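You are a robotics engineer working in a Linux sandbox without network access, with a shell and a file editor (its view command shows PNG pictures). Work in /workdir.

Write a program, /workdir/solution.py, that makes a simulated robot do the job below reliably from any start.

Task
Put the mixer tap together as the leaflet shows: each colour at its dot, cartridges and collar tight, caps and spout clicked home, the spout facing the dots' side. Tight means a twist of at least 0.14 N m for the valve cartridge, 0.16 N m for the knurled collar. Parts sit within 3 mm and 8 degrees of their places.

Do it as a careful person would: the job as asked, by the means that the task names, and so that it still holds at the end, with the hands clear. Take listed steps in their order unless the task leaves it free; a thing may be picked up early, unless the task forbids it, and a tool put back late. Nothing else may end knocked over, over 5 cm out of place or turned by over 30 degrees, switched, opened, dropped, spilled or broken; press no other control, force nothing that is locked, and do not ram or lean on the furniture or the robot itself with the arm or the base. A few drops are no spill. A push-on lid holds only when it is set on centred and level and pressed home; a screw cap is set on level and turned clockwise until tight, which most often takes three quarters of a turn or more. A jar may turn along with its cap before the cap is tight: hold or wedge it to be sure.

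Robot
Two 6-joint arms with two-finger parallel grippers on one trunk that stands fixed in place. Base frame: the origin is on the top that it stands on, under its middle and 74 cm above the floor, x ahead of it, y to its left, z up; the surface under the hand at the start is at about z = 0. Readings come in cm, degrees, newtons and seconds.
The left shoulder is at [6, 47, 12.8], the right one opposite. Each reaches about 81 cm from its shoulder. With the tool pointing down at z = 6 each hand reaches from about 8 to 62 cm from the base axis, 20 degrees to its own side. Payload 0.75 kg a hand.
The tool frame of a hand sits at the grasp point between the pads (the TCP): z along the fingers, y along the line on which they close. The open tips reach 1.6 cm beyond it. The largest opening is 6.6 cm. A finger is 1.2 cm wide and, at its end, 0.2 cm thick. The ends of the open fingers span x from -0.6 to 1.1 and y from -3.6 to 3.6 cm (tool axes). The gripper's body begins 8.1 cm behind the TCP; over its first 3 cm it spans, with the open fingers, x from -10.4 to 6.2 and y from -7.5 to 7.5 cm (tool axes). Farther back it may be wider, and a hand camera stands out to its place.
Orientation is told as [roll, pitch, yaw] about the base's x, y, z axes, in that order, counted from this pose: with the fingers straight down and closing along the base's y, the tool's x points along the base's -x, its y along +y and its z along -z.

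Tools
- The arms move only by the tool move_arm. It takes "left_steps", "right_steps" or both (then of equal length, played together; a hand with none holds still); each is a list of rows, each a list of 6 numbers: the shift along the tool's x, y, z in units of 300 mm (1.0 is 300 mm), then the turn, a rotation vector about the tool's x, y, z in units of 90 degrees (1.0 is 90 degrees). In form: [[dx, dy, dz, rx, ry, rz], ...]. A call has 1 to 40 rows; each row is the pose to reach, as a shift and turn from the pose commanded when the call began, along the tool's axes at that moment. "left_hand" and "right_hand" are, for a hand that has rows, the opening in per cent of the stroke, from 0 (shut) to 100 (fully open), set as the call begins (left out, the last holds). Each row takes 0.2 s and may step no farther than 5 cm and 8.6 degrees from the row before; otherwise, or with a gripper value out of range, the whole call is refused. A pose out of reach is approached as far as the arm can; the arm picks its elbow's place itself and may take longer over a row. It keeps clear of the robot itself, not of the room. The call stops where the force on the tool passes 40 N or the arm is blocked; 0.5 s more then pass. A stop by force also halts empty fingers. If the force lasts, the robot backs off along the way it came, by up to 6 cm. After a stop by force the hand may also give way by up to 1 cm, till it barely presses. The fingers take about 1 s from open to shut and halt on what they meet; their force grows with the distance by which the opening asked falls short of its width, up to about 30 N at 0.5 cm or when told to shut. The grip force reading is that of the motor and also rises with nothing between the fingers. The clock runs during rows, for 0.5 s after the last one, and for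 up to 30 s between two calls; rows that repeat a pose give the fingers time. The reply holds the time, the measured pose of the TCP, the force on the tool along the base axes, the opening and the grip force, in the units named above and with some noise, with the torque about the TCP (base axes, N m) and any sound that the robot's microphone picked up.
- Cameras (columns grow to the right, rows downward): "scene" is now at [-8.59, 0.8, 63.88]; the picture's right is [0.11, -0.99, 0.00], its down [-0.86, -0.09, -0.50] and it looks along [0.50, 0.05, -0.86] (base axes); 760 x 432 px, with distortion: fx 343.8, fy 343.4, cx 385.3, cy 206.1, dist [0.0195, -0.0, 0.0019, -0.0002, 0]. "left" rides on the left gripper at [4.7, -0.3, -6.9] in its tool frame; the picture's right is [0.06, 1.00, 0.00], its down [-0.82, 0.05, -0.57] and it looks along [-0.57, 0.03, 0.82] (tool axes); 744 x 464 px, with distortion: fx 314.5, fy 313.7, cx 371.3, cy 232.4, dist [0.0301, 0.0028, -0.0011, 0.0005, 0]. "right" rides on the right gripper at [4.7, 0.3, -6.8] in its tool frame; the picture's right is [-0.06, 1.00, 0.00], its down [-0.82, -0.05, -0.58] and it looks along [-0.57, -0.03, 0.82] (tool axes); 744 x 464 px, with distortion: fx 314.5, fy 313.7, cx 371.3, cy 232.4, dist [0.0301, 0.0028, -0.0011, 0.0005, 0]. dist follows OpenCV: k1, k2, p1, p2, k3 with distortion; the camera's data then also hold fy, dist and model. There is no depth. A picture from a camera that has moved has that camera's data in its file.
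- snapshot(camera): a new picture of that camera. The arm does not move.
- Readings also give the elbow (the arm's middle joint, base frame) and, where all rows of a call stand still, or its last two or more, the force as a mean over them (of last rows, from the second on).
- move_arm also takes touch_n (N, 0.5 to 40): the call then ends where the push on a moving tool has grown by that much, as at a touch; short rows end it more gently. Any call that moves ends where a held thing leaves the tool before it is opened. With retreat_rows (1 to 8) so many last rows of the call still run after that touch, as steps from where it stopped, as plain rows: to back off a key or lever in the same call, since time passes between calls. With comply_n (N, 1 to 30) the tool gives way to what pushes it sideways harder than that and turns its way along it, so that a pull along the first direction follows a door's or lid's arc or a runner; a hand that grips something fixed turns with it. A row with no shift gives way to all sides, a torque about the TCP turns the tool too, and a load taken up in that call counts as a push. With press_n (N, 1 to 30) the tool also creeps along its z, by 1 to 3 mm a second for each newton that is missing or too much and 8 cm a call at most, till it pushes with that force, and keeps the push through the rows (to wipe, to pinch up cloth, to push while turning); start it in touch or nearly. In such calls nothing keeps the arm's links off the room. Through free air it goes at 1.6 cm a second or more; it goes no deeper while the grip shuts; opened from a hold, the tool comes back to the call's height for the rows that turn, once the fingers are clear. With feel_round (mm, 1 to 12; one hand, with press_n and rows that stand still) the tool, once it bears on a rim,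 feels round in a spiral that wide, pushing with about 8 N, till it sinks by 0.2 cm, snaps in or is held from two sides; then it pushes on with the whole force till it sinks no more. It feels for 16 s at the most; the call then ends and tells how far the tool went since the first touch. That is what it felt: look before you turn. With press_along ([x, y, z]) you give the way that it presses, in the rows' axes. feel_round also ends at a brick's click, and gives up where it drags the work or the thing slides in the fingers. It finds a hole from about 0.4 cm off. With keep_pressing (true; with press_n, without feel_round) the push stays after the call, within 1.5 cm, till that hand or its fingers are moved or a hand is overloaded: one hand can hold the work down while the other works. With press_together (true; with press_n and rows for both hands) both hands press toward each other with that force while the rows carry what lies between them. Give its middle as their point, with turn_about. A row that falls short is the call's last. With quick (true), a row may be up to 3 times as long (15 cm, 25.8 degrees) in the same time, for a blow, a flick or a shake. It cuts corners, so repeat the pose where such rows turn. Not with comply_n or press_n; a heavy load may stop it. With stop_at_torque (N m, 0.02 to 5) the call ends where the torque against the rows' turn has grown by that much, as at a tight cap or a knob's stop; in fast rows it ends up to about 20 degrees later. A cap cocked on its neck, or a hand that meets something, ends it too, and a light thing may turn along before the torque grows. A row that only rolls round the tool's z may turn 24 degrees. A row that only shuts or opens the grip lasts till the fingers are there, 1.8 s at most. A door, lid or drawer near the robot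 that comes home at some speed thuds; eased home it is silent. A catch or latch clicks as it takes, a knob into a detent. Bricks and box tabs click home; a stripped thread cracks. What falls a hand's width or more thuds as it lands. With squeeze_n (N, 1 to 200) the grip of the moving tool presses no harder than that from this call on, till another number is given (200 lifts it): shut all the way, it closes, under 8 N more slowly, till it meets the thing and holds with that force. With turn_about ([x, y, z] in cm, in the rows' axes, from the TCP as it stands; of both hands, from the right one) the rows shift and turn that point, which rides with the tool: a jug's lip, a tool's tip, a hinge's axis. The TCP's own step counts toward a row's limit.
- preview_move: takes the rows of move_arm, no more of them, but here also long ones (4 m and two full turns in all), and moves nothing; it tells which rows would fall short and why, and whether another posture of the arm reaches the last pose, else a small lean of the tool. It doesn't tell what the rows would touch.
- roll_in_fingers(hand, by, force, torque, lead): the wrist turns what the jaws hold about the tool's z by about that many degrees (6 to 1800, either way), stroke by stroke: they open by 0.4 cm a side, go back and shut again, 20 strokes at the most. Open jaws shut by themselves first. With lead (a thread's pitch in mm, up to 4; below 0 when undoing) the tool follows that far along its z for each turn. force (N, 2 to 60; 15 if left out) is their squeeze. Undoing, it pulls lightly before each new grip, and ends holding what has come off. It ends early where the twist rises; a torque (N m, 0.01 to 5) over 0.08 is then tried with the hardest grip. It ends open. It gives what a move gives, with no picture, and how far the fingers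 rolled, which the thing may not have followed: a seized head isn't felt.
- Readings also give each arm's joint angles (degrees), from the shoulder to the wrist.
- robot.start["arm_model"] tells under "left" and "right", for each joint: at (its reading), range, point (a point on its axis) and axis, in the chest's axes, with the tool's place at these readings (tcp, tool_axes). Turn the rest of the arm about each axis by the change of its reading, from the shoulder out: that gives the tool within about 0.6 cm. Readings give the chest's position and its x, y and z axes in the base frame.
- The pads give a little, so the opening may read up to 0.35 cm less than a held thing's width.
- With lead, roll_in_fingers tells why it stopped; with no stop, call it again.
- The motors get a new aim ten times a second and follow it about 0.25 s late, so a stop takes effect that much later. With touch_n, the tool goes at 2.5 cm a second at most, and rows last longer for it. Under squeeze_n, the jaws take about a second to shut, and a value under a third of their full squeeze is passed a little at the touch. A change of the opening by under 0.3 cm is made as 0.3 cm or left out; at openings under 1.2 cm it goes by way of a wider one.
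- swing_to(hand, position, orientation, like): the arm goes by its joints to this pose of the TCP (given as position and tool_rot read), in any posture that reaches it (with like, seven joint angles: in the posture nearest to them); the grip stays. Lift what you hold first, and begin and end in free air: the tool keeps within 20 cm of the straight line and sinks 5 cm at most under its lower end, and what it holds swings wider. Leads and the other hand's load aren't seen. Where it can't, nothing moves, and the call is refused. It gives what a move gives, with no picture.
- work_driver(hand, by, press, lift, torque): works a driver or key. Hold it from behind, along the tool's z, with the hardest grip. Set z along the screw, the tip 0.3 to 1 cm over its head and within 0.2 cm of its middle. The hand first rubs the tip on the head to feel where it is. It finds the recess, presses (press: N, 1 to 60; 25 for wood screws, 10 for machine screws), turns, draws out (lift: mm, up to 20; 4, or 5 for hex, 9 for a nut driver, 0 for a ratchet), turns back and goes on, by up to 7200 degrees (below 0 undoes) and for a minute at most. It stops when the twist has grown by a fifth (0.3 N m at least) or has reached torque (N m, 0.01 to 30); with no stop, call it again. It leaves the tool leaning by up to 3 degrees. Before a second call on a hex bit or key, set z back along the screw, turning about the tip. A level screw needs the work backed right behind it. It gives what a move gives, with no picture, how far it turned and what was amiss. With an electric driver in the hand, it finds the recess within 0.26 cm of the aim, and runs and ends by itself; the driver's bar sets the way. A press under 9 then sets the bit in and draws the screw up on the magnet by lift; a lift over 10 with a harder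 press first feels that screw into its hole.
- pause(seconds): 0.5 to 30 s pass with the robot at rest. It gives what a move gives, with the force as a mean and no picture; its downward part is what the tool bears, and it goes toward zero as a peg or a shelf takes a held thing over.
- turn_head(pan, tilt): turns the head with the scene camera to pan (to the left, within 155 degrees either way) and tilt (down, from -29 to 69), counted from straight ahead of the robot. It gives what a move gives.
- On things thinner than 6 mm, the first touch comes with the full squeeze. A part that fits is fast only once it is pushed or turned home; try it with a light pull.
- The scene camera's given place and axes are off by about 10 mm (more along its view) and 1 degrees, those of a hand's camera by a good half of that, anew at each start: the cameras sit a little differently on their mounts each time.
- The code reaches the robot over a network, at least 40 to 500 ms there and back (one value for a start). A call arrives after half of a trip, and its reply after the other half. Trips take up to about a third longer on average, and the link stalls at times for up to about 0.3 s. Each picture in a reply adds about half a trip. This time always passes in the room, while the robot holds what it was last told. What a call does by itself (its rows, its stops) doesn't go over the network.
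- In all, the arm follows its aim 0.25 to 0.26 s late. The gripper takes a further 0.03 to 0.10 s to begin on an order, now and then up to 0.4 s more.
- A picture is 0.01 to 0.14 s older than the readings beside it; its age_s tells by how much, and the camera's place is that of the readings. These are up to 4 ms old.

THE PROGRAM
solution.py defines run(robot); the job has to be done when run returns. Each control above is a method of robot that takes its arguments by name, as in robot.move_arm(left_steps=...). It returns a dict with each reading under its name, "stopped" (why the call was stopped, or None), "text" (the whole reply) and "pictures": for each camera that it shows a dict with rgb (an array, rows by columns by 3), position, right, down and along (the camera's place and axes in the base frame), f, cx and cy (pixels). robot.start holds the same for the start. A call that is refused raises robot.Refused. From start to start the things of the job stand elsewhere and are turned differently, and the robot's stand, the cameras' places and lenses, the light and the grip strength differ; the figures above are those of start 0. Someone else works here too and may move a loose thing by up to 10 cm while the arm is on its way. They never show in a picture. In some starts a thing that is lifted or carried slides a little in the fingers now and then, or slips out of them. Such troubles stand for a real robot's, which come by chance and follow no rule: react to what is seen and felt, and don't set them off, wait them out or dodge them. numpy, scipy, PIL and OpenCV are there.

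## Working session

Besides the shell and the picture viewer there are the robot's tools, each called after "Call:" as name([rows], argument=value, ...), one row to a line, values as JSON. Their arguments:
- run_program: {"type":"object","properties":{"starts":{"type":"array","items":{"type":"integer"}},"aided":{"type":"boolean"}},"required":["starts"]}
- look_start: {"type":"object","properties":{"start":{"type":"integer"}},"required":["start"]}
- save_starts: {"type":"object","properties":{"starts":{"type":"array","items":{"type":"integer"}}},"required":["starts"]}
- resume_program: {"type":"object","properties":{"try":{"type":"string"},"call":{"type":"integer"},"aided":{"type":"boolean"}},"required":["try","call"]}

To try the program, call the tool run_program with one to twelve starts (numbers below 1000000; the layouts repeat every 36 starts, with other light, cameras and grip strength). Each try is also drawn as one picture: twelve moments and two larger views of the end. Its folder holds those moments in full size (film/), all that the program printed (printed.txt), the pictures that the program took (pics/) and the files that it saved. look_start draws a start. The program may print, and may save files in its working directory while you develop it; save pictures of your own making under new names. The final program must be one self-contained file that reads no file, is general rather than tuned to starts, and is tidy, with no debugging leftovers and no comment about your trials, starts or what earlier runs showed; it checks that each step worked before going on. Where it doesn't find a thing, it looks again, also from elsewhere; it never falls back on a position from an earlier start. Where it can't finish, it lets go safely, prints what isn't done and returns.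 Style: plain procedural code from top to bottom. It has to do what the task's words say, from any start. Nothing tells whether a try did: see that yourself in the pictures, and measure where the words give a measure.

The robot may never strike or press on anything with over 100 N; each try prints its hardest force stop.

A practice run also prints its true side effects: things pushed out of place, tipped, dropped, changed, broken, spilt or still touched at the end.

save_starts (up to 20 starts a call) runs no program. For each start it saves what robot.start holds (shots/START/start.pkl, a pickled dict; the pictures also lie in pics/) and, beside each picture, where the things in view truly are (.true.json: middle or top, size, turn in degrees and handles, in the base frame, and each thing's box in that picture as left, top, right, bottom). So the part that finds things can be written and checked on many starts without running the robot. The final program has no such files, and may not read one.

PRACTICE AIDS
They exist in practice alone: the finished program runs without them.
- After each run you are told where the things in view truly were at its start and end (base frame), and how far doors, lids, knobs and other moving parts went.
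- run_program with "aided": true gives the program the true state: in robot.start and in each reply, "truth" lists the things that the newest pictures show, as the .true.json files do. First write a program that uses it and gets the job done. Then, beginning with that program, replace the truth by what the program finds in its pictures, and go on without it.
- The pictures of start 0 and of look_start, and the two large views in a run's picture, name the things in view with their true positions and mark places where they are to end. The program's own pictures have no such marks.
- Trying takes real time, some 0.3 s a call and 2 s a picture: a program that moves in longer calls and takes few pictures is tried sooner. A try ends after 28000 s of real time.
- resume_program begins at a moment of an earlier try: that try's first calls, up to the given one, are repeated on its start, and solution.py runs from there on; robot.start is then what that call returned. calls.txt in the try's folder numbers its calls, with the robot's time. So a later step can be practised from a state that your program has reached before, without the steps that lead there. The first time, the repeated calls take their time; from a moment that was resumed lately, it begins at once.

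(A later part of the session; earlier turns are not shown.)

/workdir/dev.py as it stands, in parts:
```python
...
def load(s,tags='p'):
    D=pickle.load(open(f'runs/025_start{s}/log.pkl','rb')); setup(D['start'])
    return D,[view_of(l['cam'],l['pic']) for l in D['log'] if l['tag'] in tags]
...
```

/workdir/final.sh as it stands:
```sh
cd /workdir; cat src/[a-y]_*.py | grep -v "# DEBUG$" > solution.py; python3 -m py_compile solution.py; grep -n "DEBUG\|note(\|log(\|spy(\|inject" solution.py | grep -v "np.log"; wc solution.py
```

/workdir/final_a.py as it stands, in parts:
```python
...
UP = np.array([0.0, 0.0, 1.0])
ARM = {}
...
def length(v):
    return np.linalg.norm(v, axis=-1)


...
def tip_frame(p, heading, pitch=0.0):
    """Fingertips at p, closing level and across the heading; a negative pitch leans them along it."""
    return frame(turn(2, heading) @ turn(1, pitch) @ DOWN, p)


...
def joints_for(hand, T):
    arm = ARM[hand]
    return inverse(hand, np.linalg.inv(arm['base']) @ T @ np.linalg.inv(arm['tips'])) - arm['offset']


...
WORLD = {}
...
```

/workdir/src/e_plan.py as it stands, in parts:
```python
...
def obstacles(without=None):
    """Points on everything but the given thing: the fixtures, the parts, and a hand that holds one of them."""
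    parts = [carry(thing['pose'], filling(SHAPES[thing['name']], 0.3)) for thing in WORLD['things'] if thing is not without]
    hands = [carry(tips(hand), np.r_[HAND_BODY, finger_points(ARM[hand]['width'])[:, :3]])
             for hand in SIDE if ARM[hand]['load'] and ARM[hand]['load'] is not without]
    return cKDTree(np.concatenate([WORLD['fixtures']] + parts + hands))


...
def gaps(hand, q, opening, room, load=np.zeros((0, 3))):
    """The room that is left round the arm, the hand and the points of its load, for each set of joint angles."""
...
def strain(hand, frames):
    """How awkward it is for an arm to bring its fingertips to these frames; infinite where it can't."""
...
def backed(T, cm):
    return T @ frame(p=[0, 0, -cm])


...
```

```bash
cd /workdir; tail -8 runs/055_start4/notes.txt | cut -c1-200; ls exp; cat > t77.py <<'E'
from lg import *
np.set_printoptions(precision=1,suppress=True,linewidth=200)
S=pickle.load(open('runs/055_start4/state0.pkl','rb')); ARM.update(S['arm']); WORLD.update(S['world'])
for t in WORLD['things']:
    if 'cap' in t['name']: print(t['name'],t['pose'][:3,3],length(t['pose'][:2,3]-[6,47]))
cap=min([t for t in WORLD['things'] if 'cap' in t['name']],key=lambda t:length(t['pose'][:2,3]-[6,47]))
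for p in (cap['pose'][:3,3].copy(),np.array([8.6,35.7,0])):
    out=[]
    for h in range(0,360,15):
        for pitch in range(-55,46,10):
            T=tip_frame(p+0.3*UP,h,pitch)
            c=max(strain('left',T),strain('left',backed(T,5)))
            if np.isfinite(c): out.append((round(float(c),1),h,pitch,joints_for('left',T).round(0),round(float(gaps('left',joints_for('left',T[None]),2.5,obstacles(cap))[0]),2)))
    print(p,len(out))
    for o in sorted(out,key=lambda o:-o[-1])[:8]: print('  ',o)
E
python3 t77.py; grep -ln "preview" exp/*.py; python3 -c "
import cv2,numpy as np
a=cv2.imread('runs/071_start32/pics/1067_left.png')[100:300,0:300]; b=cv2.imread('runs/071_start32/pics/1073_left.png')[0:220,484:744]
s=cv2.imread('runs/071_start32/film/'+sorted(__import__('os').listdir('runs/071_start32/film'))[-1]); print(s.shape)
cv2.imwrite('tmp/m.png',np.hstack([cv2.resize(a,(675,450)),cv2.resize(b,(532,450))]))"
```

```text
20 25 -30 0.1 [ 75.  -5. 154.  27.  64.  69.] left hand would fall short: row 5, 6 (row 5: the arm would meet the robot's body; short by 1.7 cm and 8.0 degrees; no clear posture reaches the last pose 
20 30 -30 0.0 [ 71.  -3. 154.  29.  65.  61.] left hand would fall short: row 5, 6 (row 5: the arm would meet the robot's body; short by 1.9 cm and 9.0 degrees; no clear posture reaches the last pose 
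30 20 -30 0.1 [ 75.  -8. 156.  28.  62.  80.] left hand would fall short: row 5, 6 (row 5: the arm would meet the robot's body; short by 2.1 cm and 12.0 degrees; no clear posture reaches the last pose
190 -45 30 0.0 [  68.    7.  151.   31.   71. -139.] left hand would fall short: row 5, 6 (row 5: the arm would meet the robot's body; short by 1.7 cm and 8.0 degrees; no clear posture reaches the las
200 -35 30 0.0 [  69.   -1.  155.   32.   66. -125.] left hand would fall short: row 5, 6 (row 5: the arm would meet the robot's body; short by 2.0 cm and 8.0 degrees; no clear posture reaches the las
200 -30 30 0.1 [  73.   -4.  154.   30.   65. -117.] left hand would fall short: row 5, 6 (row 5: the arm would meet the robot's body; short by 1.7 cm and 6.0 degrees; no clear posture reaches the las
210 -25 30 0.2 [  72.   -8.  157.   32.   63. -107.] left hand would fall short: row 5, 6 (row 5: the arm would meet the robot's body; short by 1.7 cm and 6.0 degrees; no clear posture reaches the las
220 -20 30 0.2 [ 72. -12. 159.  32.  61. -96.] left hand would fall short: row 5, 6 (row 5: the arm would meet the robot's body; short by 1.2 cm and 4.0 degrees; no clear posture reaches the last pose
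cal0.py
capture.py
creep.py
dbg.py
drops.py
e3.py
e4.py
e5.py
e6.py
e7.py
e8.py
guard.py
lib.py
m1.py
m10.py
m11.py
m12.py
m13.py
m14.py
m15.py
m16.py
m17.py
m18.py
m2.py
m3.py
m4.py
m5.py
m6.py
m7.py
m8.py
m9.py
mid.py
mv.py
pinch.py
rel.py
res.py
short.py
stress.py
topple.py
twist.py
wedge.py
x.py
exp/guard.py
exp/m13.py
exp/m18.py
(400, 640, 3)Traceback (most recent call last):
  File "/workdir/t77.py", line 3, in <module>
    S=pickle.load(open('runs/055_start4/state0.pkl','rb')); ARM.update(S['arm']); WORLD.update(S['world'])
                  ~~~~^^^^^^^^^^^^^^^^^^^^^^^^^^^^^^^^^^^
FileNotFoundError: [Errno 2] No such file or directory: 'runs/055_start4/state0.pkl'
```

View /workdir/tmp/m.png

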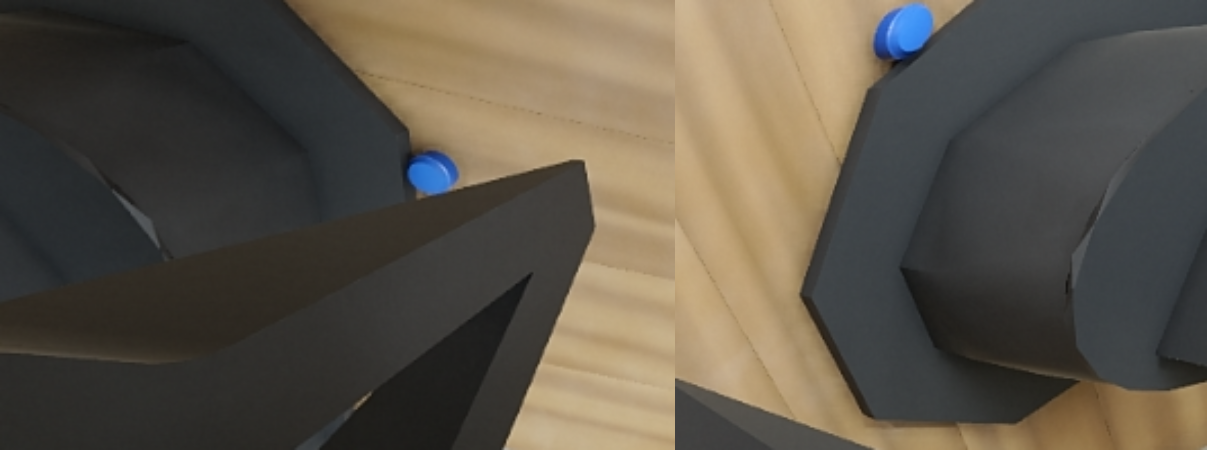

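```bash
cd /workdir; cat exp/guard.py; wc -l runs/055_start4/notes.txt; head -3 runs/055_start4/notes.txt | cut -c1-330; sed -E 's/left hand would fall short: //; s/; no clear.*//; s/the arm would meet the robot.s body/BODY/' runs/055_start4/notes.txt | cut -c1-120 | sort -t';' -k2 | head -40; ls runs/052_start4 | head -30 | tr '\n' ' '
```

```text
def run(robot):
    DEBUG['aided'] = False
    begin(robot); hand = 'left'
    base = cKDTree(filling(moved([solid(0, 1.2, 11.0), solid(1.2, 20, 6.5)], frame(p=[6, 47, 0])), .6)); WORLD['bounds'] = [200, 200, 200]
    follow(robot, hand, sweep(ARM[hand]['q'], joints_for(hand, tip_frame([9, 22, 12], -100, 20)))); anchor(robot, hand)
    C = []
    for h in range(0, 360, 10):
        for p in range(-70, 71, 5):
            for s in (-30, -20, -10, 0, 10, 20, 30):
                T = backed(tip_frame([-0.6, 36, 0.3 + .3 + .3 * abs(np.sin(np.radians(p)))], h, p) @ frame(turn(0, s)), -.3)
                q = joints_for(hand, np.array([T, backed(T, 3)]))
                if in_range(q, -2).all():
                    g = gaps(hand, q, 2.6, base).min()
                    if g > 0: C.append((abs(s), h, p, s, g, q[0]))
    print(len(C)); ok = 0
    C.sort(key=lambda c: c[0])
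    for _, h, p, s, g, q in C[::max(len(C) // 250, 1)]:
        start = forward(hand, ARM[hand]['command'])[0]
        steps = np.linalg.inv(start) @ forward(hand, np.linspace(ARM[hand]['command'], q, 7)[1:])[0]
        r = robot.preview_move(**{hand + '_steps': np.c_[steps[:, :3, 3] / 30, rotvec(steps) / 90].tolist()})
        note(h, p, s, '%.1f' % g, q.round(), r['text'].replace('\n', ' ')[:420])
18 runs/055_start4/notes.txt
STOP left ["left hand out of reach, approached as far as the arm can: row 13 (row 13: the arm would meet the robot's body; short by 2.2 cm and 6.0 degrees)", "left joints allow a turn about the tool's z of: [160.0, -180.0]"]
170 -40 10 0.0 [  71.   -5.  156.   31.   65. -145.] left hand would fall short: row 5, 6 (row 5: the arm would meet the robot's body; short by 2.3 cm and 11.0 degrees; no clear posture reaches the last pose from here)
170 -35 10 0.0 [  75.  -10.  156.   30.   63. -139.] left hand would fall short: row 5, 6 (row 5: the arm would meet the robot's body; short by 2.4 cm and 11.0 degrees; no clear posture reaches the last pose from here)
220 -20 30 0.2 [ 72. -12. 159.  32.  61. -96.] row 5, 6 (row 5: BODY; short by 1.2 cm and 4.0 degrees
10 35 -30 0.0 [ 73.   2. 151.  28.  67.  53.] row 5, 6 (row 5: BODY; short by 1.3 cm and 6.0 degrees
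0 35 -20 0.1 [ 74.  -3. 154.  28.  64.  47.] row 5, 6 (row 5: BODY; short by 1.5 cm and 6.0 degrees
200 -30 30 0.1 [  73.   -4.  154.   30.   65. -117.] row 5, 6 (row 5: BODY; short by 1.7 cm and 6.0 degrees
210 -25 30 0.2 [  72.   -8.  157.   32.   63. -107.] row 5, 6 (row 5: BODY; short by 1.7 cm and 6.0 degrees
190 -45 30 0.0 [  68.    7.  151.   31.   71. -139.] row 5, 6 (row 5: BODY; short by 1.7 cm and 8.0 degrees
20 25 -30 0.1 [ 75.  -5. 154.  27.  64.  69.] row 5, 6 (row 5: BODY; short by 1.7 cm and 8.0 degrees
180 -35 20 0.1 [  76.   -5.  154.   29.   65. -131.] row 5, 6 (row 5: BODY; short by 1.8 cm and 8.0 degrees
180 -40 20 0.1 [  72.   -1.  153.   31.   67. -138.] row 5, 6 (row 5: BODY; short by 1.9 cm and 9.0 degrees
180 -45 20 0.1 [  68.    2.  153.   32.   68. -144.] row 5, 6 (row 5: BODY; short by 1.9 cm and 9.0 degrees
20 30 -30 0.0 [ 71.  -3. 154.  29.  65.  61.] row 5, 6 (row 5: BODY; short by 1.9 cm and 9.0 degrees
180 -50 20 0.0 [  65.    6.  152.   33.   70. -150.] row 5, 6 (row 5: BODY; short by 2.0 cm and 10.0 degrees
200 -35 30 0.0 [  69.   -1.  155.   32.   66. -125.] row 5, 6 (row 5: BODY; short by 2.0 cm and 8.0 degrees
30 20 -30 0.1 [ 75.  -8. 156.  28.  62.  80.] row 5, 6 (row 5: BODY; short by 2.1 cm and 12.0 degrees
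STOP left ["left hand out of reach, approached as far as the arm can: row 13 (row 13: BODY; short by 2.2 cm and 6.0 degr
170 -40 10 0.0 [  71.   -5.  156.   31.   65. -145.] row 5, 6 (row 5: BODY; short by 2.3 cm and 11.0 degrees
170 -35 10 0.0 [  75.  -10.  156.   30.   63. -139.] row 5, 6 (row 5: BODY; short by 2.4 cm and 11.0 degrees
190 -40 20 0.0 [  66.   -4.  157.   34.   65. -136.] row 5, 6 (row 5: BODY; short by 2.8 cm and 12.0 degrees
calls.txt film film.png log.pkl moves.pkl notes.txt pics printed.txt solution.py state0.pkl state1.pkl state10.pkl state11.pkl state2.pkl state3.pkl state4.pkl state5.pkl state6.pkl state7.pkl state8.pkl state9.pkl state99.pkl 
```

```bash
cd /workdir && sh final.sh && wc solution.py && diff final_a.py solution.py; python3 -m py_compile solution.py && echo ok
```

```text
355:# Mean and spread of log(red / green), log(green / blue) and log brightness, as compared with the table.
 1744 11711 90930 solution.py
 1744 11711 90930 solution.py
1167c1167
<     room, angles, choices = obstacles(spout), np.linspace(0, angle, int(abs(angle) / 10) + 2), []
---
>     room, angles, choices = obstacles(spout), np.linspace(0, angle, int(abs(angle) / 4.5) + 2), []
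1171,1173c1171,1173
<             cost = np.maximum.accumulate(visit_cost(hand, frames, grip['opening'], room))
<             cost += np.abs(angle - angles) / 10 + 3 * (angles != angle) + setbacks(spout, hand, frames[:1])
<             choices.append({'cost': cost.min(), 'hand': hand, 'grip': grip, 'turn': np.eye(4), 'angle': angles[cost.argmin()]})
---
>             cost = np.maximum.accumulate(visit_cost(hand, frames, grip['opening'], room, most=len(frames)))[1:]
>             cost += np.abs(angle - angles[1:]) / 4 + 3 * (angles[1:] != angle) + setbacks(spout, hand, frames[:1])
>             choices.append({'cost': cost.min(), 'hand': hand, 'grip': grip, 'turn': np.eye(4), 'angle': angles[1 + cost.argmin()]})
ok
```

Call:
run_program(starts=[156,157,158,159,160,161,162,163,180,181])

```text
start 156: the program ran to its end; ended at 2803 s after 1293 calls; force stops 0; side effects: none; picture: runs/072_start156/film.png
truly, at the start (base frame, cm): seat seal middle [14.0, 9.3, 0.4], turned -15.0 degrees; base ring middle [-2.7, 30.6, 0.4], turned 140.0 degrees; valve shroud middle [8.0, 7.4, 1.7], turned -11.0 degrees; cross handle middle [25.0, 35.5, 0.8], turned 15.0 degrees; seat seal middle [37.6, -11.6, 0.4], turned 120.0 degrees; base ring middle [21.3, -20.4, 0.4], turned -83.0 degrees; valve shroud middle [33.3, -33.6, 1.7], turned -3.0 degrees; cross handle middle [11.5, -22.9, 0.8], turned 72.0 degrees; flow strainer middle [0.3, 20.4, 0.4], turned -159.0 degrees; spout bush middle [11.0, -12.8, 0.7], turned 117.0 degrees; spout seal middle [39.5, -3.3, 0.4], turned -156.0 degrees; valve cartridge middle [39.7, 8.0, 1.4], turned 135.0 degrees; index cap middle [27.9, -27.0, 0.6], turned -5.0 degrees; valve cartridge middle [48.9, 33.0,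 1.4], turned -32.0 degrees; index cap middle [18.0, 10.2, 0.6], turned -14.0 degrees; knurled collar middle [29.4, 26.0, 0.9], turned -78.0 degrees
truly, at the end (base frame, cm): base ring middle [29.4, 5.5, 4.8], turned 180.0 degrees; valve shroud middle [29.4, 5.4, 6.9], turned -70.0 degrees; cross handle middle [29.5, 5.5, 9.4], turned 0.0 degrees; base ring middle [29.6, -9.5, 4.8], turned -114.0 degrees; valve shroud middle [29.6, -9.5, 6.9], turned 162.0 degrees; cross handle middle [29.5, -9.5, 9.4], turned 90.0 degrees; spout seal middle [29.6, -2.0, 7.0], turned 179.0 degrees; index cap middle [29.5, 5.5, 10.9], turned 149.0 degrees; index cap middle [29.5, -9.5, 10.9], turned 0.0 degrees; knurled collar middle [29.5, -2.0, 7.1], turned -145.0 degrees; tap spout middle [25.4, -2.1, 13.2], turned -88.0 degrees

start 157: the program ran to its end; ended at 2386 s after 1105 calls; force stops 0; side effects: none; picture: runs/072_start157/film.png
truly, at the start (base frame, cm): seat seal middle [25.9, 16.7, 0.4], turned 111.0 degrees; base ring middle [29.3, 40.7, 0.4], turned -95.0 degrees; valve shroud middle [37.5, 45.7, 1.7], turned -164.0 degrees; cross handle middle [33.2, 15.8, 0.8], turned -90.0 degrees; seat seal middle [14.0, -18.9, 0.4], turned 41.0 degrees; base ring middle [24.0, -13.5, 0.4], turned 64.0 degrees; valve shroud middle [45.6, -39.6, 1.7], turned -127.0 degrees; cross handle middle [21.5, -29.8, 0.8], turned -15.0 degrees; flow strainer middle [45.6, -0.1, 0.4], turned -88.0 degrees; spout bush middle [22.0, -20.1, 0.7], turned 53.0 degrees; spout seal middle [8.9, 1.5, 0.4], turned 139.0 degrees; valve cartridge middle [43.2, 12.0, 1.4], turned 44.0 degrees; index cap middle [39.7, -34.2, 0.6], turned 50.0 degrees; valve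 cartridge middle [49.0, 29.7, 1.4], turned -113.0 degrees; index cap middle [14.8, 4.4, 0.6], turned 178.0 degrees; knurled collar middle [37.7, 26.3, 0.9], turned 31.0 degrees
truly, at the end (base frame, cm): base ring middle [34.5, 5.5, 4.8], turned -123.0 degrees; valve shroud middle [34.5, 5.4, 6.9], turned 158.0 degrees; cross handle middle [34.5, 5.5, 9.4], turned -90.0 degrees; base ring middle [34.6, -9.4, 4.8], turned -28.0 degrees; valve shroud middle [34.6, -9.5, 6.9], turned -53.0 degrees; cross handle middle [34.5, -9.5, 9.4], turned 0.0 degrees; spout bush middle [34.6, -2.0, 5.9], turned 31.0 degrees; spout seal middle [18.4, -34.6, 0.4], turned 179.0 degrees; index cap middle [34.5, 5.5, 11.0], turned -148.0 degrees; index cap middle [34.5, -9.5, 10.9], turned -121.0 degrees; knurled collar middle [37.7, 26.3, 0.9], turned 31.0 degrees; tap spout middle [45.0, -28.4, 7.7], turned 0.0 degrees
Not done: spout seal at the middle boss; collar at the middle boss; spout at the middle boss

start 158: the program ran to its end; ended at 2049 s after 1111 calls; force stops 0; side effects: none; picture: runs/072_start158/film.png
truly, at the start (base frame, cm): seat seal middle [18.7, 19.5, 0.4], turned 24.0 degrees; base ring middle [-1.1, 22.7, 0.4], turned 176.0 degrees; valve shroud middle [33.8, -6.6, 1.7], turned 60.0 degrees; cross handle middle [11.8, 10.0, 0.8], turned -68.0 degrees; seat seal middle [36.0, -0.2, 0.4], turned -54.0 degrees; base ring middle [21.4, -29.9, 0.4], turned 150.0 degrees; valve shroud middle [13.0, -28.8, 1.7], turned 35.0 degrees; cross handle middle [21.8, -19.2, 0.8], turned -173.0 degrees; flow strainer middle [17.4, 42.4, 0.4], turned 79.0 degrees; spout bush middle [6.7, -4.7, 0.7], turned -101.0 degrees; spout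 seal middle [28.6, 20.8, 0.4], turned 166.0 degrees; valve cartridge middle [39.3, 15.8, 1.4], turned -20.0 degrees; index cap middle [14.6, -35.3, 0.6], turned 59.0 degrees; valve cartridge middle [24.1, 26.6, 1.4], turned 12.0 degrees; index cap middle [4.3, 12.0, 0.6], turned -78.0 degrees; knurled collar middle [43.8, 28.2, 0.9], turned 69.0 degrees
truly, at the end (base frame, cm): base ring middle [24.5, 5.5, 4.8], turned 90.0 degrees; valve shroud middle [24.4, 5.5, 6.9], turned 52.0 degrees; cross handle middle [24.5, 5.5, 9.4], turned 2.0 degrees; base ring middle [24.6, -9.4, 4.8], turned 150.0 degrees; valve shroud middle [24.5, -9.6, 6.9], turned 3.0 degrees; cross handle middle [24.5, -9.5, 9.4], turned 180.0 degrees; flow strainer middle [24.6, -2.2, 5.6], turned -144.0 degrees; spout bush middle [6.7, -4.7, 0.7], turned -101.0 degrees; spout seal middle [28.6, 20.8, 0.4], turned 166.0 degrees; index cap middle [24.5, 5.5, 10.9], turned -60.0 degrees; index cap middle [24.5, -9.5, 10.9], turned -31.0 degrees; knurled collar middle [43.8, 28.2, 0.9], turned 69.0 degrees; tap spout middle [35.0, -28.4, 7.7], turned 0.0 degrees
Not done: strainer at the middle boss; bush at the middle boss; spout seal at the middle boss; collar at the middle boss; spout at the middle boss

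start 159: the program ran to its end; ended at 2423 s after 1375 calls; force stops 0; side effects: none; picture: runs/072_start159/film.png
truly, at the start (base frame, cm): seat seal middle [31.4, 32.5, 0.4], turned -173.0 degrees; base ring middle [45.2, 4.9, 0.4], turned -2.0 degrees; valve shroud middle [22.5, 47.7, 1.7], turned -82.0 degrees; cross handle middle [52.9, 42.8, 0.8], turned -1.0 degrees; seat seal middle [26.9, -13.6, 0.4], turned 121.0 degrees; base ring middle [23.9, 1.8, 0.4], turned 42.0 degrees; valve shroud middle [14.1, 2.3, 1.7], turned -150.0 degrees; cross handle middle [16.4, -34.5, 0.8], turned 34.0 degrees; flow strainer middle [21.5, 32.0, 0.4], turned -24.0 degrees; spout bush middle [50.0, -28.5, 0.7], turned -136.0 degrees; spout seal middle [25.8, 26.3, 0.4], turned -73.0 degrees; valve cartridge middle [39.5, 23.6, 2.9], turned -92.0 degrees; index cap middle [33.3, -19.7, 0.6], turned -4.0 degrees; valve cartridge middle [49.8, 24.8, 1.4], turned 107.0 degrees; index cap middle [7.8, 9.8, 0.6], turned 135.0 degrees; knurled collar middle [40.4, 31.3, 0.9], turned -73.0 degrees
truly, at the end (base frame, cm): base ring middle [34.5, 10.4, 4.8], turned -18.0 degrees; valve shroud middle [34.5, 10.5, 6.9], turned -127.0 degrees; cross handle middle [34.5, 10.4, 9.4], turned -1.0 degrees; base ring middle [34.5, -4.5, 4.8], turned 72.0 degrees; valve shroud middle [34.4, -4.5, 6.9], turned -90.0 degrees; cross handle middle [34.4, -4.5, 9.4], turned 0.0 degrees; index cap middle [34.5, 10.5, 10.9], turned 71.0 degrees; index cap middle [34.5, -4.5, 10.9], turned 180.0 degrees; knurled collar middle [34.5, 3.0, 7.1], turned -135.0 degrees; tap spout middle [30.4, 3.1, 13.2], turned -91.0 degrees

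start 160: the program ran to its end; ended at 2378 s after 1255 calls; force stops 0; side effects: none; picture: runs/072_start160/film.png
truly, at the start (base frame, cm): seat seal middle [12.8, 5.8, 0.4], turned 114.0 degrees; base ring middle [41.2, 16.6, 0.4], turned -171.0 degrees; valve shroud middle [19.6, 11.9, 1.7], turned 63.0 degrees; cross handle middle [23.2, 31.9, 0.8], turned -169.0 degrees; seat seal middle [18.7, -4.6, 0.4], turned -80.0 degrees; base ring middle [15.5, -12.0, 0.4], turned 62.0 degrees; valve shroud middle [20.6, 2.1, 1.7], turned 124.0 degrees; cross handle middle [26.1, -10.1, 0.8], turned -91.0 degrees; flow strainer middle [49.2, 1.3, 0.4], turned 135.0 degrees; spout bush middle [43.6, -35.8, 0.7], turned -42.0 degrees; spout seal middle [47.3, 40.9, 0.4], turned 127.0 degrees; valve cartridge middle [49.2, 17.3, 1.4], turned 133.0 degrees; index cap middle [25.5, -19.5, 0.6], turned 112.0 degrees; valve cartridge middle [48.8, 33.1, 1.4], turned 0.0 degrees; index cap middle [10.8, 17.7, 0.6], turned -98.0 degrees; knurled collar middle [31.4, 23.0, 0.9], turned -50.0 degrees
truly, at the end (base frame, cm): base ring middle [34.5, 10.5, 4.8], turned 150.0 degrees; valve shroud middle [34.6, 10.5, 6.9], turned 77.0 degrees; cross handle middle [34.5, 10.6, 9.4], turned 180.0 degrees; base ring middle [34.5, -4.5, 4.8], turned -12.0 degrees; valve shroud middle [34.5, -4.5, 6.9], turned 122.0 degrees; cross handle middle [34.5, -4.5, 9.4], turned -88.0 degrees; index cap middle [34.5, 10.5, 10.9], turned 141.0 degrees; index cap middle [34.5, -4.5, 10.9], turned -84.0 degrees; knurled collar middle [34.5, 3.0, 7.1], turned -142.0 degrees; tap spout middle [30.4, 3.0, 13.2], turned -90.0 degrees

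start 161: the program ran to its end; ended at 2340 s after 1226 calls; force stops 0; side effects: none; picture: runs/072_start161/film.png
truly, at the start (base frame, cm): seat seal middle [24.2, 26.1, 0.4], turned 156.0 degrees; base ring middle [12.5, 23.3, 0.4], turned 36.0 degrees; valve shroud middle [20.5, 4.5, 1.7], turned 89.0 degrees; cross handle middle [4.8, 9.8, 0.8], turned -99.0 degrees; seat seal middle [31.9, -26.2, 0.4], turned 125.0 degrees; base ring middle [13.5, 12.9, 0.4], turned 53.0 degrees; valve shroud middle [11.4, -19.1, 1.7], turned -166.0 degrees; cross handle middle [8.7, -10.5, 0.8], turned 175.0 degrees; flow strainer middle [40.5, 15.1, 0.4], turned 167.0 degrees; spout bush middle [13.7, -2.6, 0.7], turned -133.0 degrees; spout seal middle [56.5, 28.7, 0.4], turned 179.0 degrees; valve cartridge middle [37.7, 23.3, 1.4], turned -99.0 degrees; index cap middle [23.1, -9.4, 0.6], turned 64.0 degrees; valve cartridge middle [28.8, 50.4, 1.4], turned -157.0 degrees; index cap middle [18.9, 19.4, 0.6], turned 40.0 degrees; knurled collar middle [32.7, 41.5, 0.9], turned -24.0 degrees
truly, at the end (base frame, cm): base ring middle [29.4, 15.5, 4.8], turned 31.0 degrees; valve shroud middle [29.5, 15.4, 6.9], turned 75.0 degrees; cross handle middle [29.5, 15.5, 9.4], turned -90.0 degrees; base ring middle [29.6, 0.5, 4.8], turned 151.0 degrees; valve shroud middle [29.6, 0.6, 6.9], turned 90.0 degrees; cross handle middle [29.5, 0.5, 9.4], turned -90.0 degrees; index cap middle [29.5, 15.5, 10.9], turned 111.0 degrees; index cap middle [29.5, 0.5, 11.0], turned 57.0 degrees; knurled collar middle [29.5, 8.0, 7.1], turned -117.0 degrees; tap spout middle [25.4, 8.2, 13.2], turned -92.0 degrees

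start 162: the program ran to its end; ended at 2634 s after 1243 calls; force stops 0; side effects: none; picture: runs/072_start162/film.png
truly, at the start (base frame, cm): seat seal middle [27.4, 35.4, 0.4], turned -16.0 degrees; base ring middle [25.2, 23.7, 0.4], turned -28.0 degrees; valve shroud middle [45.2, 13.8, 1.7], turned 92.0 degrees; cross handle middle [37.4, 48.1, 0.8], turned -23.0 degrees; seat seal middle [25.6, -33.1, 0.4], turned 128.0 degrees; base ring middle [8.8, -21.3, 0.4], turned -121.0 degrees; valve shroud middle [23.1, -22.7, 1.7], turned 21.0 degrees; cross handle middle [20.9, -40.7, 0.8], turned 111.0 degrees; flow strainer middle [7.8, 17.2, 0.4], turned 142.0 degrees; spout bush middle [39.5, -30.6, 0.7], turned 2.0 degrees; spout seal middle [39.4, 26.4, 0.4], turned 113.0 degrees; valve cartridge middle [59.9, 25.5, 1.4], turned -43.0 degrees; index cap middle [29.4, -13.7, 0.6], turned 128.0 degrees; valve cartridge middle [50.5, 38.4, 1.4], turned -69.0 degrees; index cap middle [24.7, 5.2, 0.6], turned -118.0 degrees; knurled collar middle [20.8, 33.2, 0.9], turned -177.0 degrees
truly, at the end (base frame, cm): base ring middle [34.6, 10.4, 4.8], turned -29.0 degrees; valve shroud middle [34.5, 10.5, 6.9], turned 91.0 degrees; cross handle middle [34.5, 10.6, 9.4], turned -90.0 degrees; base ring middle [34.6, -4.4, 4.8], turned -90.0 degrees; valve shroud middle [34.5, -4.6, 6.9], turned 6.0 degrees; cross handle middle [34.5, -4.5, 9.4], turned 90.0 degrees; index cap middle [34.5, 10.5, 10.9], turned -174.0 degrees; index cap middle [34.5, -4.5, 10.9], turned -163.0 degrees; knurled collar middle [34.5, 3.0, 7.1], turned 123.0 degrees; tap spout middle [30.4, 3.0, 13.2], turned -90.0 degrees

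start 163: the program ran to its end; ended at 1711 s after 944 calls; force stops 0; side effects: none; picture: runs/072_start163/film.png
truly, at the start (base frame, cm): seat seal middle [47.3, 14.5, 0.4], turned 126.0 degrees; base ring middle [11.7, 11.5, 0.4], turned -43.0 degrees; valve shroud middle [19.5, 10.6, 1.7], turned 170.0 degrees; cross handle middle [13.2, 0.1, 0.8], turned -138.0 degrees; seat seal middle [48.1, 1.5, 0.4], turned 31.0 degrees; base ring middle [22.0, -1.1, 0.4], turned 124.0 degrees; valve shroud middle [44.5, -8.7, 1.7], turned 139.0 degrees; cross handle middle [28.3, -38.3, 0.8], turned -159.0 degrees; flow strainer middle [63.6, 28.4, 0.4], turned -91.0 degrees; spout bush middle [28.7, -24.0, 0.7], turned 90.0 degrees; spout seal middle [46.7, -2.7, 0.4], turned -175.0 degrees; valve cartridge middle [39.7, 23.0, 1.4], turned 55.0 degrees; index cap middle [31.1, -14.1, 0.6], turned 72.0 degrees; valve cartridge middle [40.8, 32.4, 1.4], turned 63.0 degrees; index cap middle [22.5, 19.2, 0.6], turned 39.0 degrees; knurled collar middle [30.2, 40.8, 0.9], turned 55.0 degrees
truly, at the end (base frame, cm): base ring middle [34.5, 10.4, 4.8], turned -89.0 degrees; valve shroud middle [34.4, 10.5, 6.9], turned -177.0 degrees; cross handle middle [34.5, 10.5, 9.4], turned 90.0 degrees; base ring middle [34.4, -4.5, 4.8], turned 123.0 degrees; valve shroud middle [34.5, -4.5, 6.9], turned 140.0 degrees; cross handle middle [34.5, -4.5, 9.4], turned -180.0 degrees; flow strainer middle [69.3, 26.4, 0.4], turned -92.0 degrees; spout bush middle [28.7, -24.0, 0.7], turned 90.0 degrees; spout seal middle [46.7, -2.7, 0.4], turned -175.0 degrees; index cap middle [34.5, 10.5, 10.9], turned 132.0 degrees; index cap middle [34.5,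 -4.5, 10.9], turned 34.0 degrees; knurled collar middle [30.2, 40.8, 0.9], turned 55.0 degrees; tap spout middle [45.0, -23.5, 7.7], turned 0.0 degrees
Not done: strainer at the middle boss; bush at the middle boss; spout seal at the middle boss; collar at the middle boss; spout at the middle boss

start 180: the program ran to its end; ended at 2324 s after 1308 calls; force stops 0; side effects: none; picture: runs/072_start180/film.png
truly, at the start (base frame, cm): seat seal middle [18.2, 21.3, 0.4], turned 157.0 degrees; base ring middle [33.0, 22.3, 0.4], turned 90.0 degrees; valve shroud middle [44.1, -3.8, 1.7], turned -103.0 degrees; cross handle middle [23.8, 29.4, 0.8], turned 92.0 degrees; seat seal middle [26.8, -14.3, 0.4], turned -156.0 degrees; base ring middle [16.6, -35.6, 0.4], turned -62.0 degrees; valve shroud middle [13.2, -2.5, 1.7], turned 75.0 degrees; cross handle middle [11.0, -12.7, 0.8], turned 168.0 degrees; flow strainer middle [13.9, 18.3, 0.4], turned -99.0 degrees; spout bush middle [48.9, -38.8, 0.7], turned -160.0 degrees; spout seal middle [29.9, 47.1, 0.4], turned -31.0 degrees; valve cartridge middle [44.5, 16.8, 1.4], turned 87.0 degrees; index cap middle [34.5, -28.8, 0.6], turned -41.0 degrees; valve cartridge middle [52.7, 33.7, 1.4], turned -101.0 degrees; index cap middle [24.6, 4.1, 0.6], turned -70.0 degrees; knurled collar middle [31.9, 33.9, 0.9], turned -108.0 degrees
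truly, at the end (base frame, cm): base ring middle [34.6, 10.4, 4.8], turned 90.0 degrees; valve shroud middle [34.5, -4.5, 6.9], turned -163.0 degrees; cross handle middle [34.5, 10.5, 9.4], turned 90.0 degrees; base ring middle [34.5, -4.5, 4.8], turned -59.0 degrees; valve shroud middle [34.5, 10.6, 6.9], turned 59.0 degrees; cross handle middle [34.5, -4.4, 9.4], turned -90.0 degrees; index cap middle [34.5, 10.5, 10.9], turned 33.0 degrees; index cap middle [34.5, -4.5, 10.9], turned -117.0 degrees; knurled collar middle [34.5, 3.0, 7.1], turned -178.0 degrees; tap spout middle [30.4, 3.0, 13.2], turned -90.0 degrees

start 181: the program ran to its end; ended at 2208 s after 1222 calls; force stops 0; side effects: none; picture: runs/072_start181/film.png
truly, at the start (base frame, cm): seat seal middle [13.8, 26.6, 0.4], turned 27.0 degrees; base ring middle [26.1, 37.1, 0.4], turned 127.0 degrees; valve shroud middle [7.6, 10.5, 1.7], turned 115.0 degrees; cross handle middle [26.0, 29.2, 0.8], turned 90.0 degrees; seat seal middle [17.5, -23.0, 0.4], turned 62.0 degrees; base ring middle [17.2, -1.9, 0.4], turned 167.0 degrees; valve shroud middle [40.2, -17.2, 1.7], turned -117.0 degrees; cross handle middle [49.8, -29.3, 0.8], turned 85.0 degrees; flow strainer middle [38.0, 36.8, 0.4], turned 150.0 degrees; spout bush middle [39.8, -41.7, 0.7], turned 63.0 degrees; spout seal middle [33.2, 28.8, 0.4], turned -150.0 degrees; valve cartridge middle [39.9, 9.8, 1.4], turned 63.0 degrees; index cap middle [21.9, -12.0, 0.6], turned -13.0 degrees; valve cartridge middle [34.5, 18.4, 1.4], turned -78.0 degrees; index cap middle [17.1, 5.8, 0.6], turned 148.0 degrees; knurled collar middle [23.8, 16.8, 0.9], turned -22.0 degrees
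truly, at the end (base frame, cm): base ring middle [29.6, 5.4, 4.8], turned 120.0 degrees; valve shroud middle [29.5, 5.4, 6.9], turned 60.0 degrees; cross handle middle [29.5, 5.5, 9.4], turned 90.0 degrees; base ring middle [29.5, -9.6, 4.8], turned -151.0 degrees; valve shroud middle [29.5, -9.5, 6.9], turned 152.0 degrees; cross handle middle [29.5, -9.5, 9.4], turned 0.0 degrees; spout seal middle [29.5, -2.0, 7.0], turned -170.0 degrees; index cap middle [29.5, 5.5, 10.9], turned 30.0 degrees; index cap middle [29.5, -9.5, 10.9], turned 179.0 degrees; knurled collar middle [29.5, -2.0, 7.1], turned -95.0 degrees; tap spout middle [25.4, -2.0, 13.2], turned -90.0 degrees
```

```bash
cd /workdir && for s in 157 158 163; do echo == $s; cat runs/072_start$s/printed.txt | head; ls runs/072_start$s/pics | wc -l; wc -l runs/072_start$s/calls.txt; done; tail -5 runs/072_start157/calls.txt | cut -c1-300; wc -l src/*.py
```

```text
== 157
Not done: spout seal at the middle boss; collar at the middle boss; spout at the middle boss
356
1105 runs/072_start157/calls.txt
== 158
Not done: strainer at the middle boss; bush at the middle boss; spout seal at the middle boss; collar at the middle boss; spout at the middle boss
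340
1111 runs/072_start158/calls.txt
== 163
Not done: strainer at the middle boss; bush at the middle boss; spout seal at the middle boss; collar at the middle boss; spout at the middle boss
276
944 runs/072_start163/calls.txt
1101 2357.7 s move_arm
1102 2358.0 s snapshot
1103 2381.0 s swing_to
1104 2382.1 s swing_to
1105 2385.8 s move_arm
  121 src/a_base.py
  182 src/b_calib.py
  190 src/c_shapes.py
  258 src/d_find.py
  179 src/e_move.py
  280 src/e_plan.py
  605 src/f_job.py
 1815 total
```

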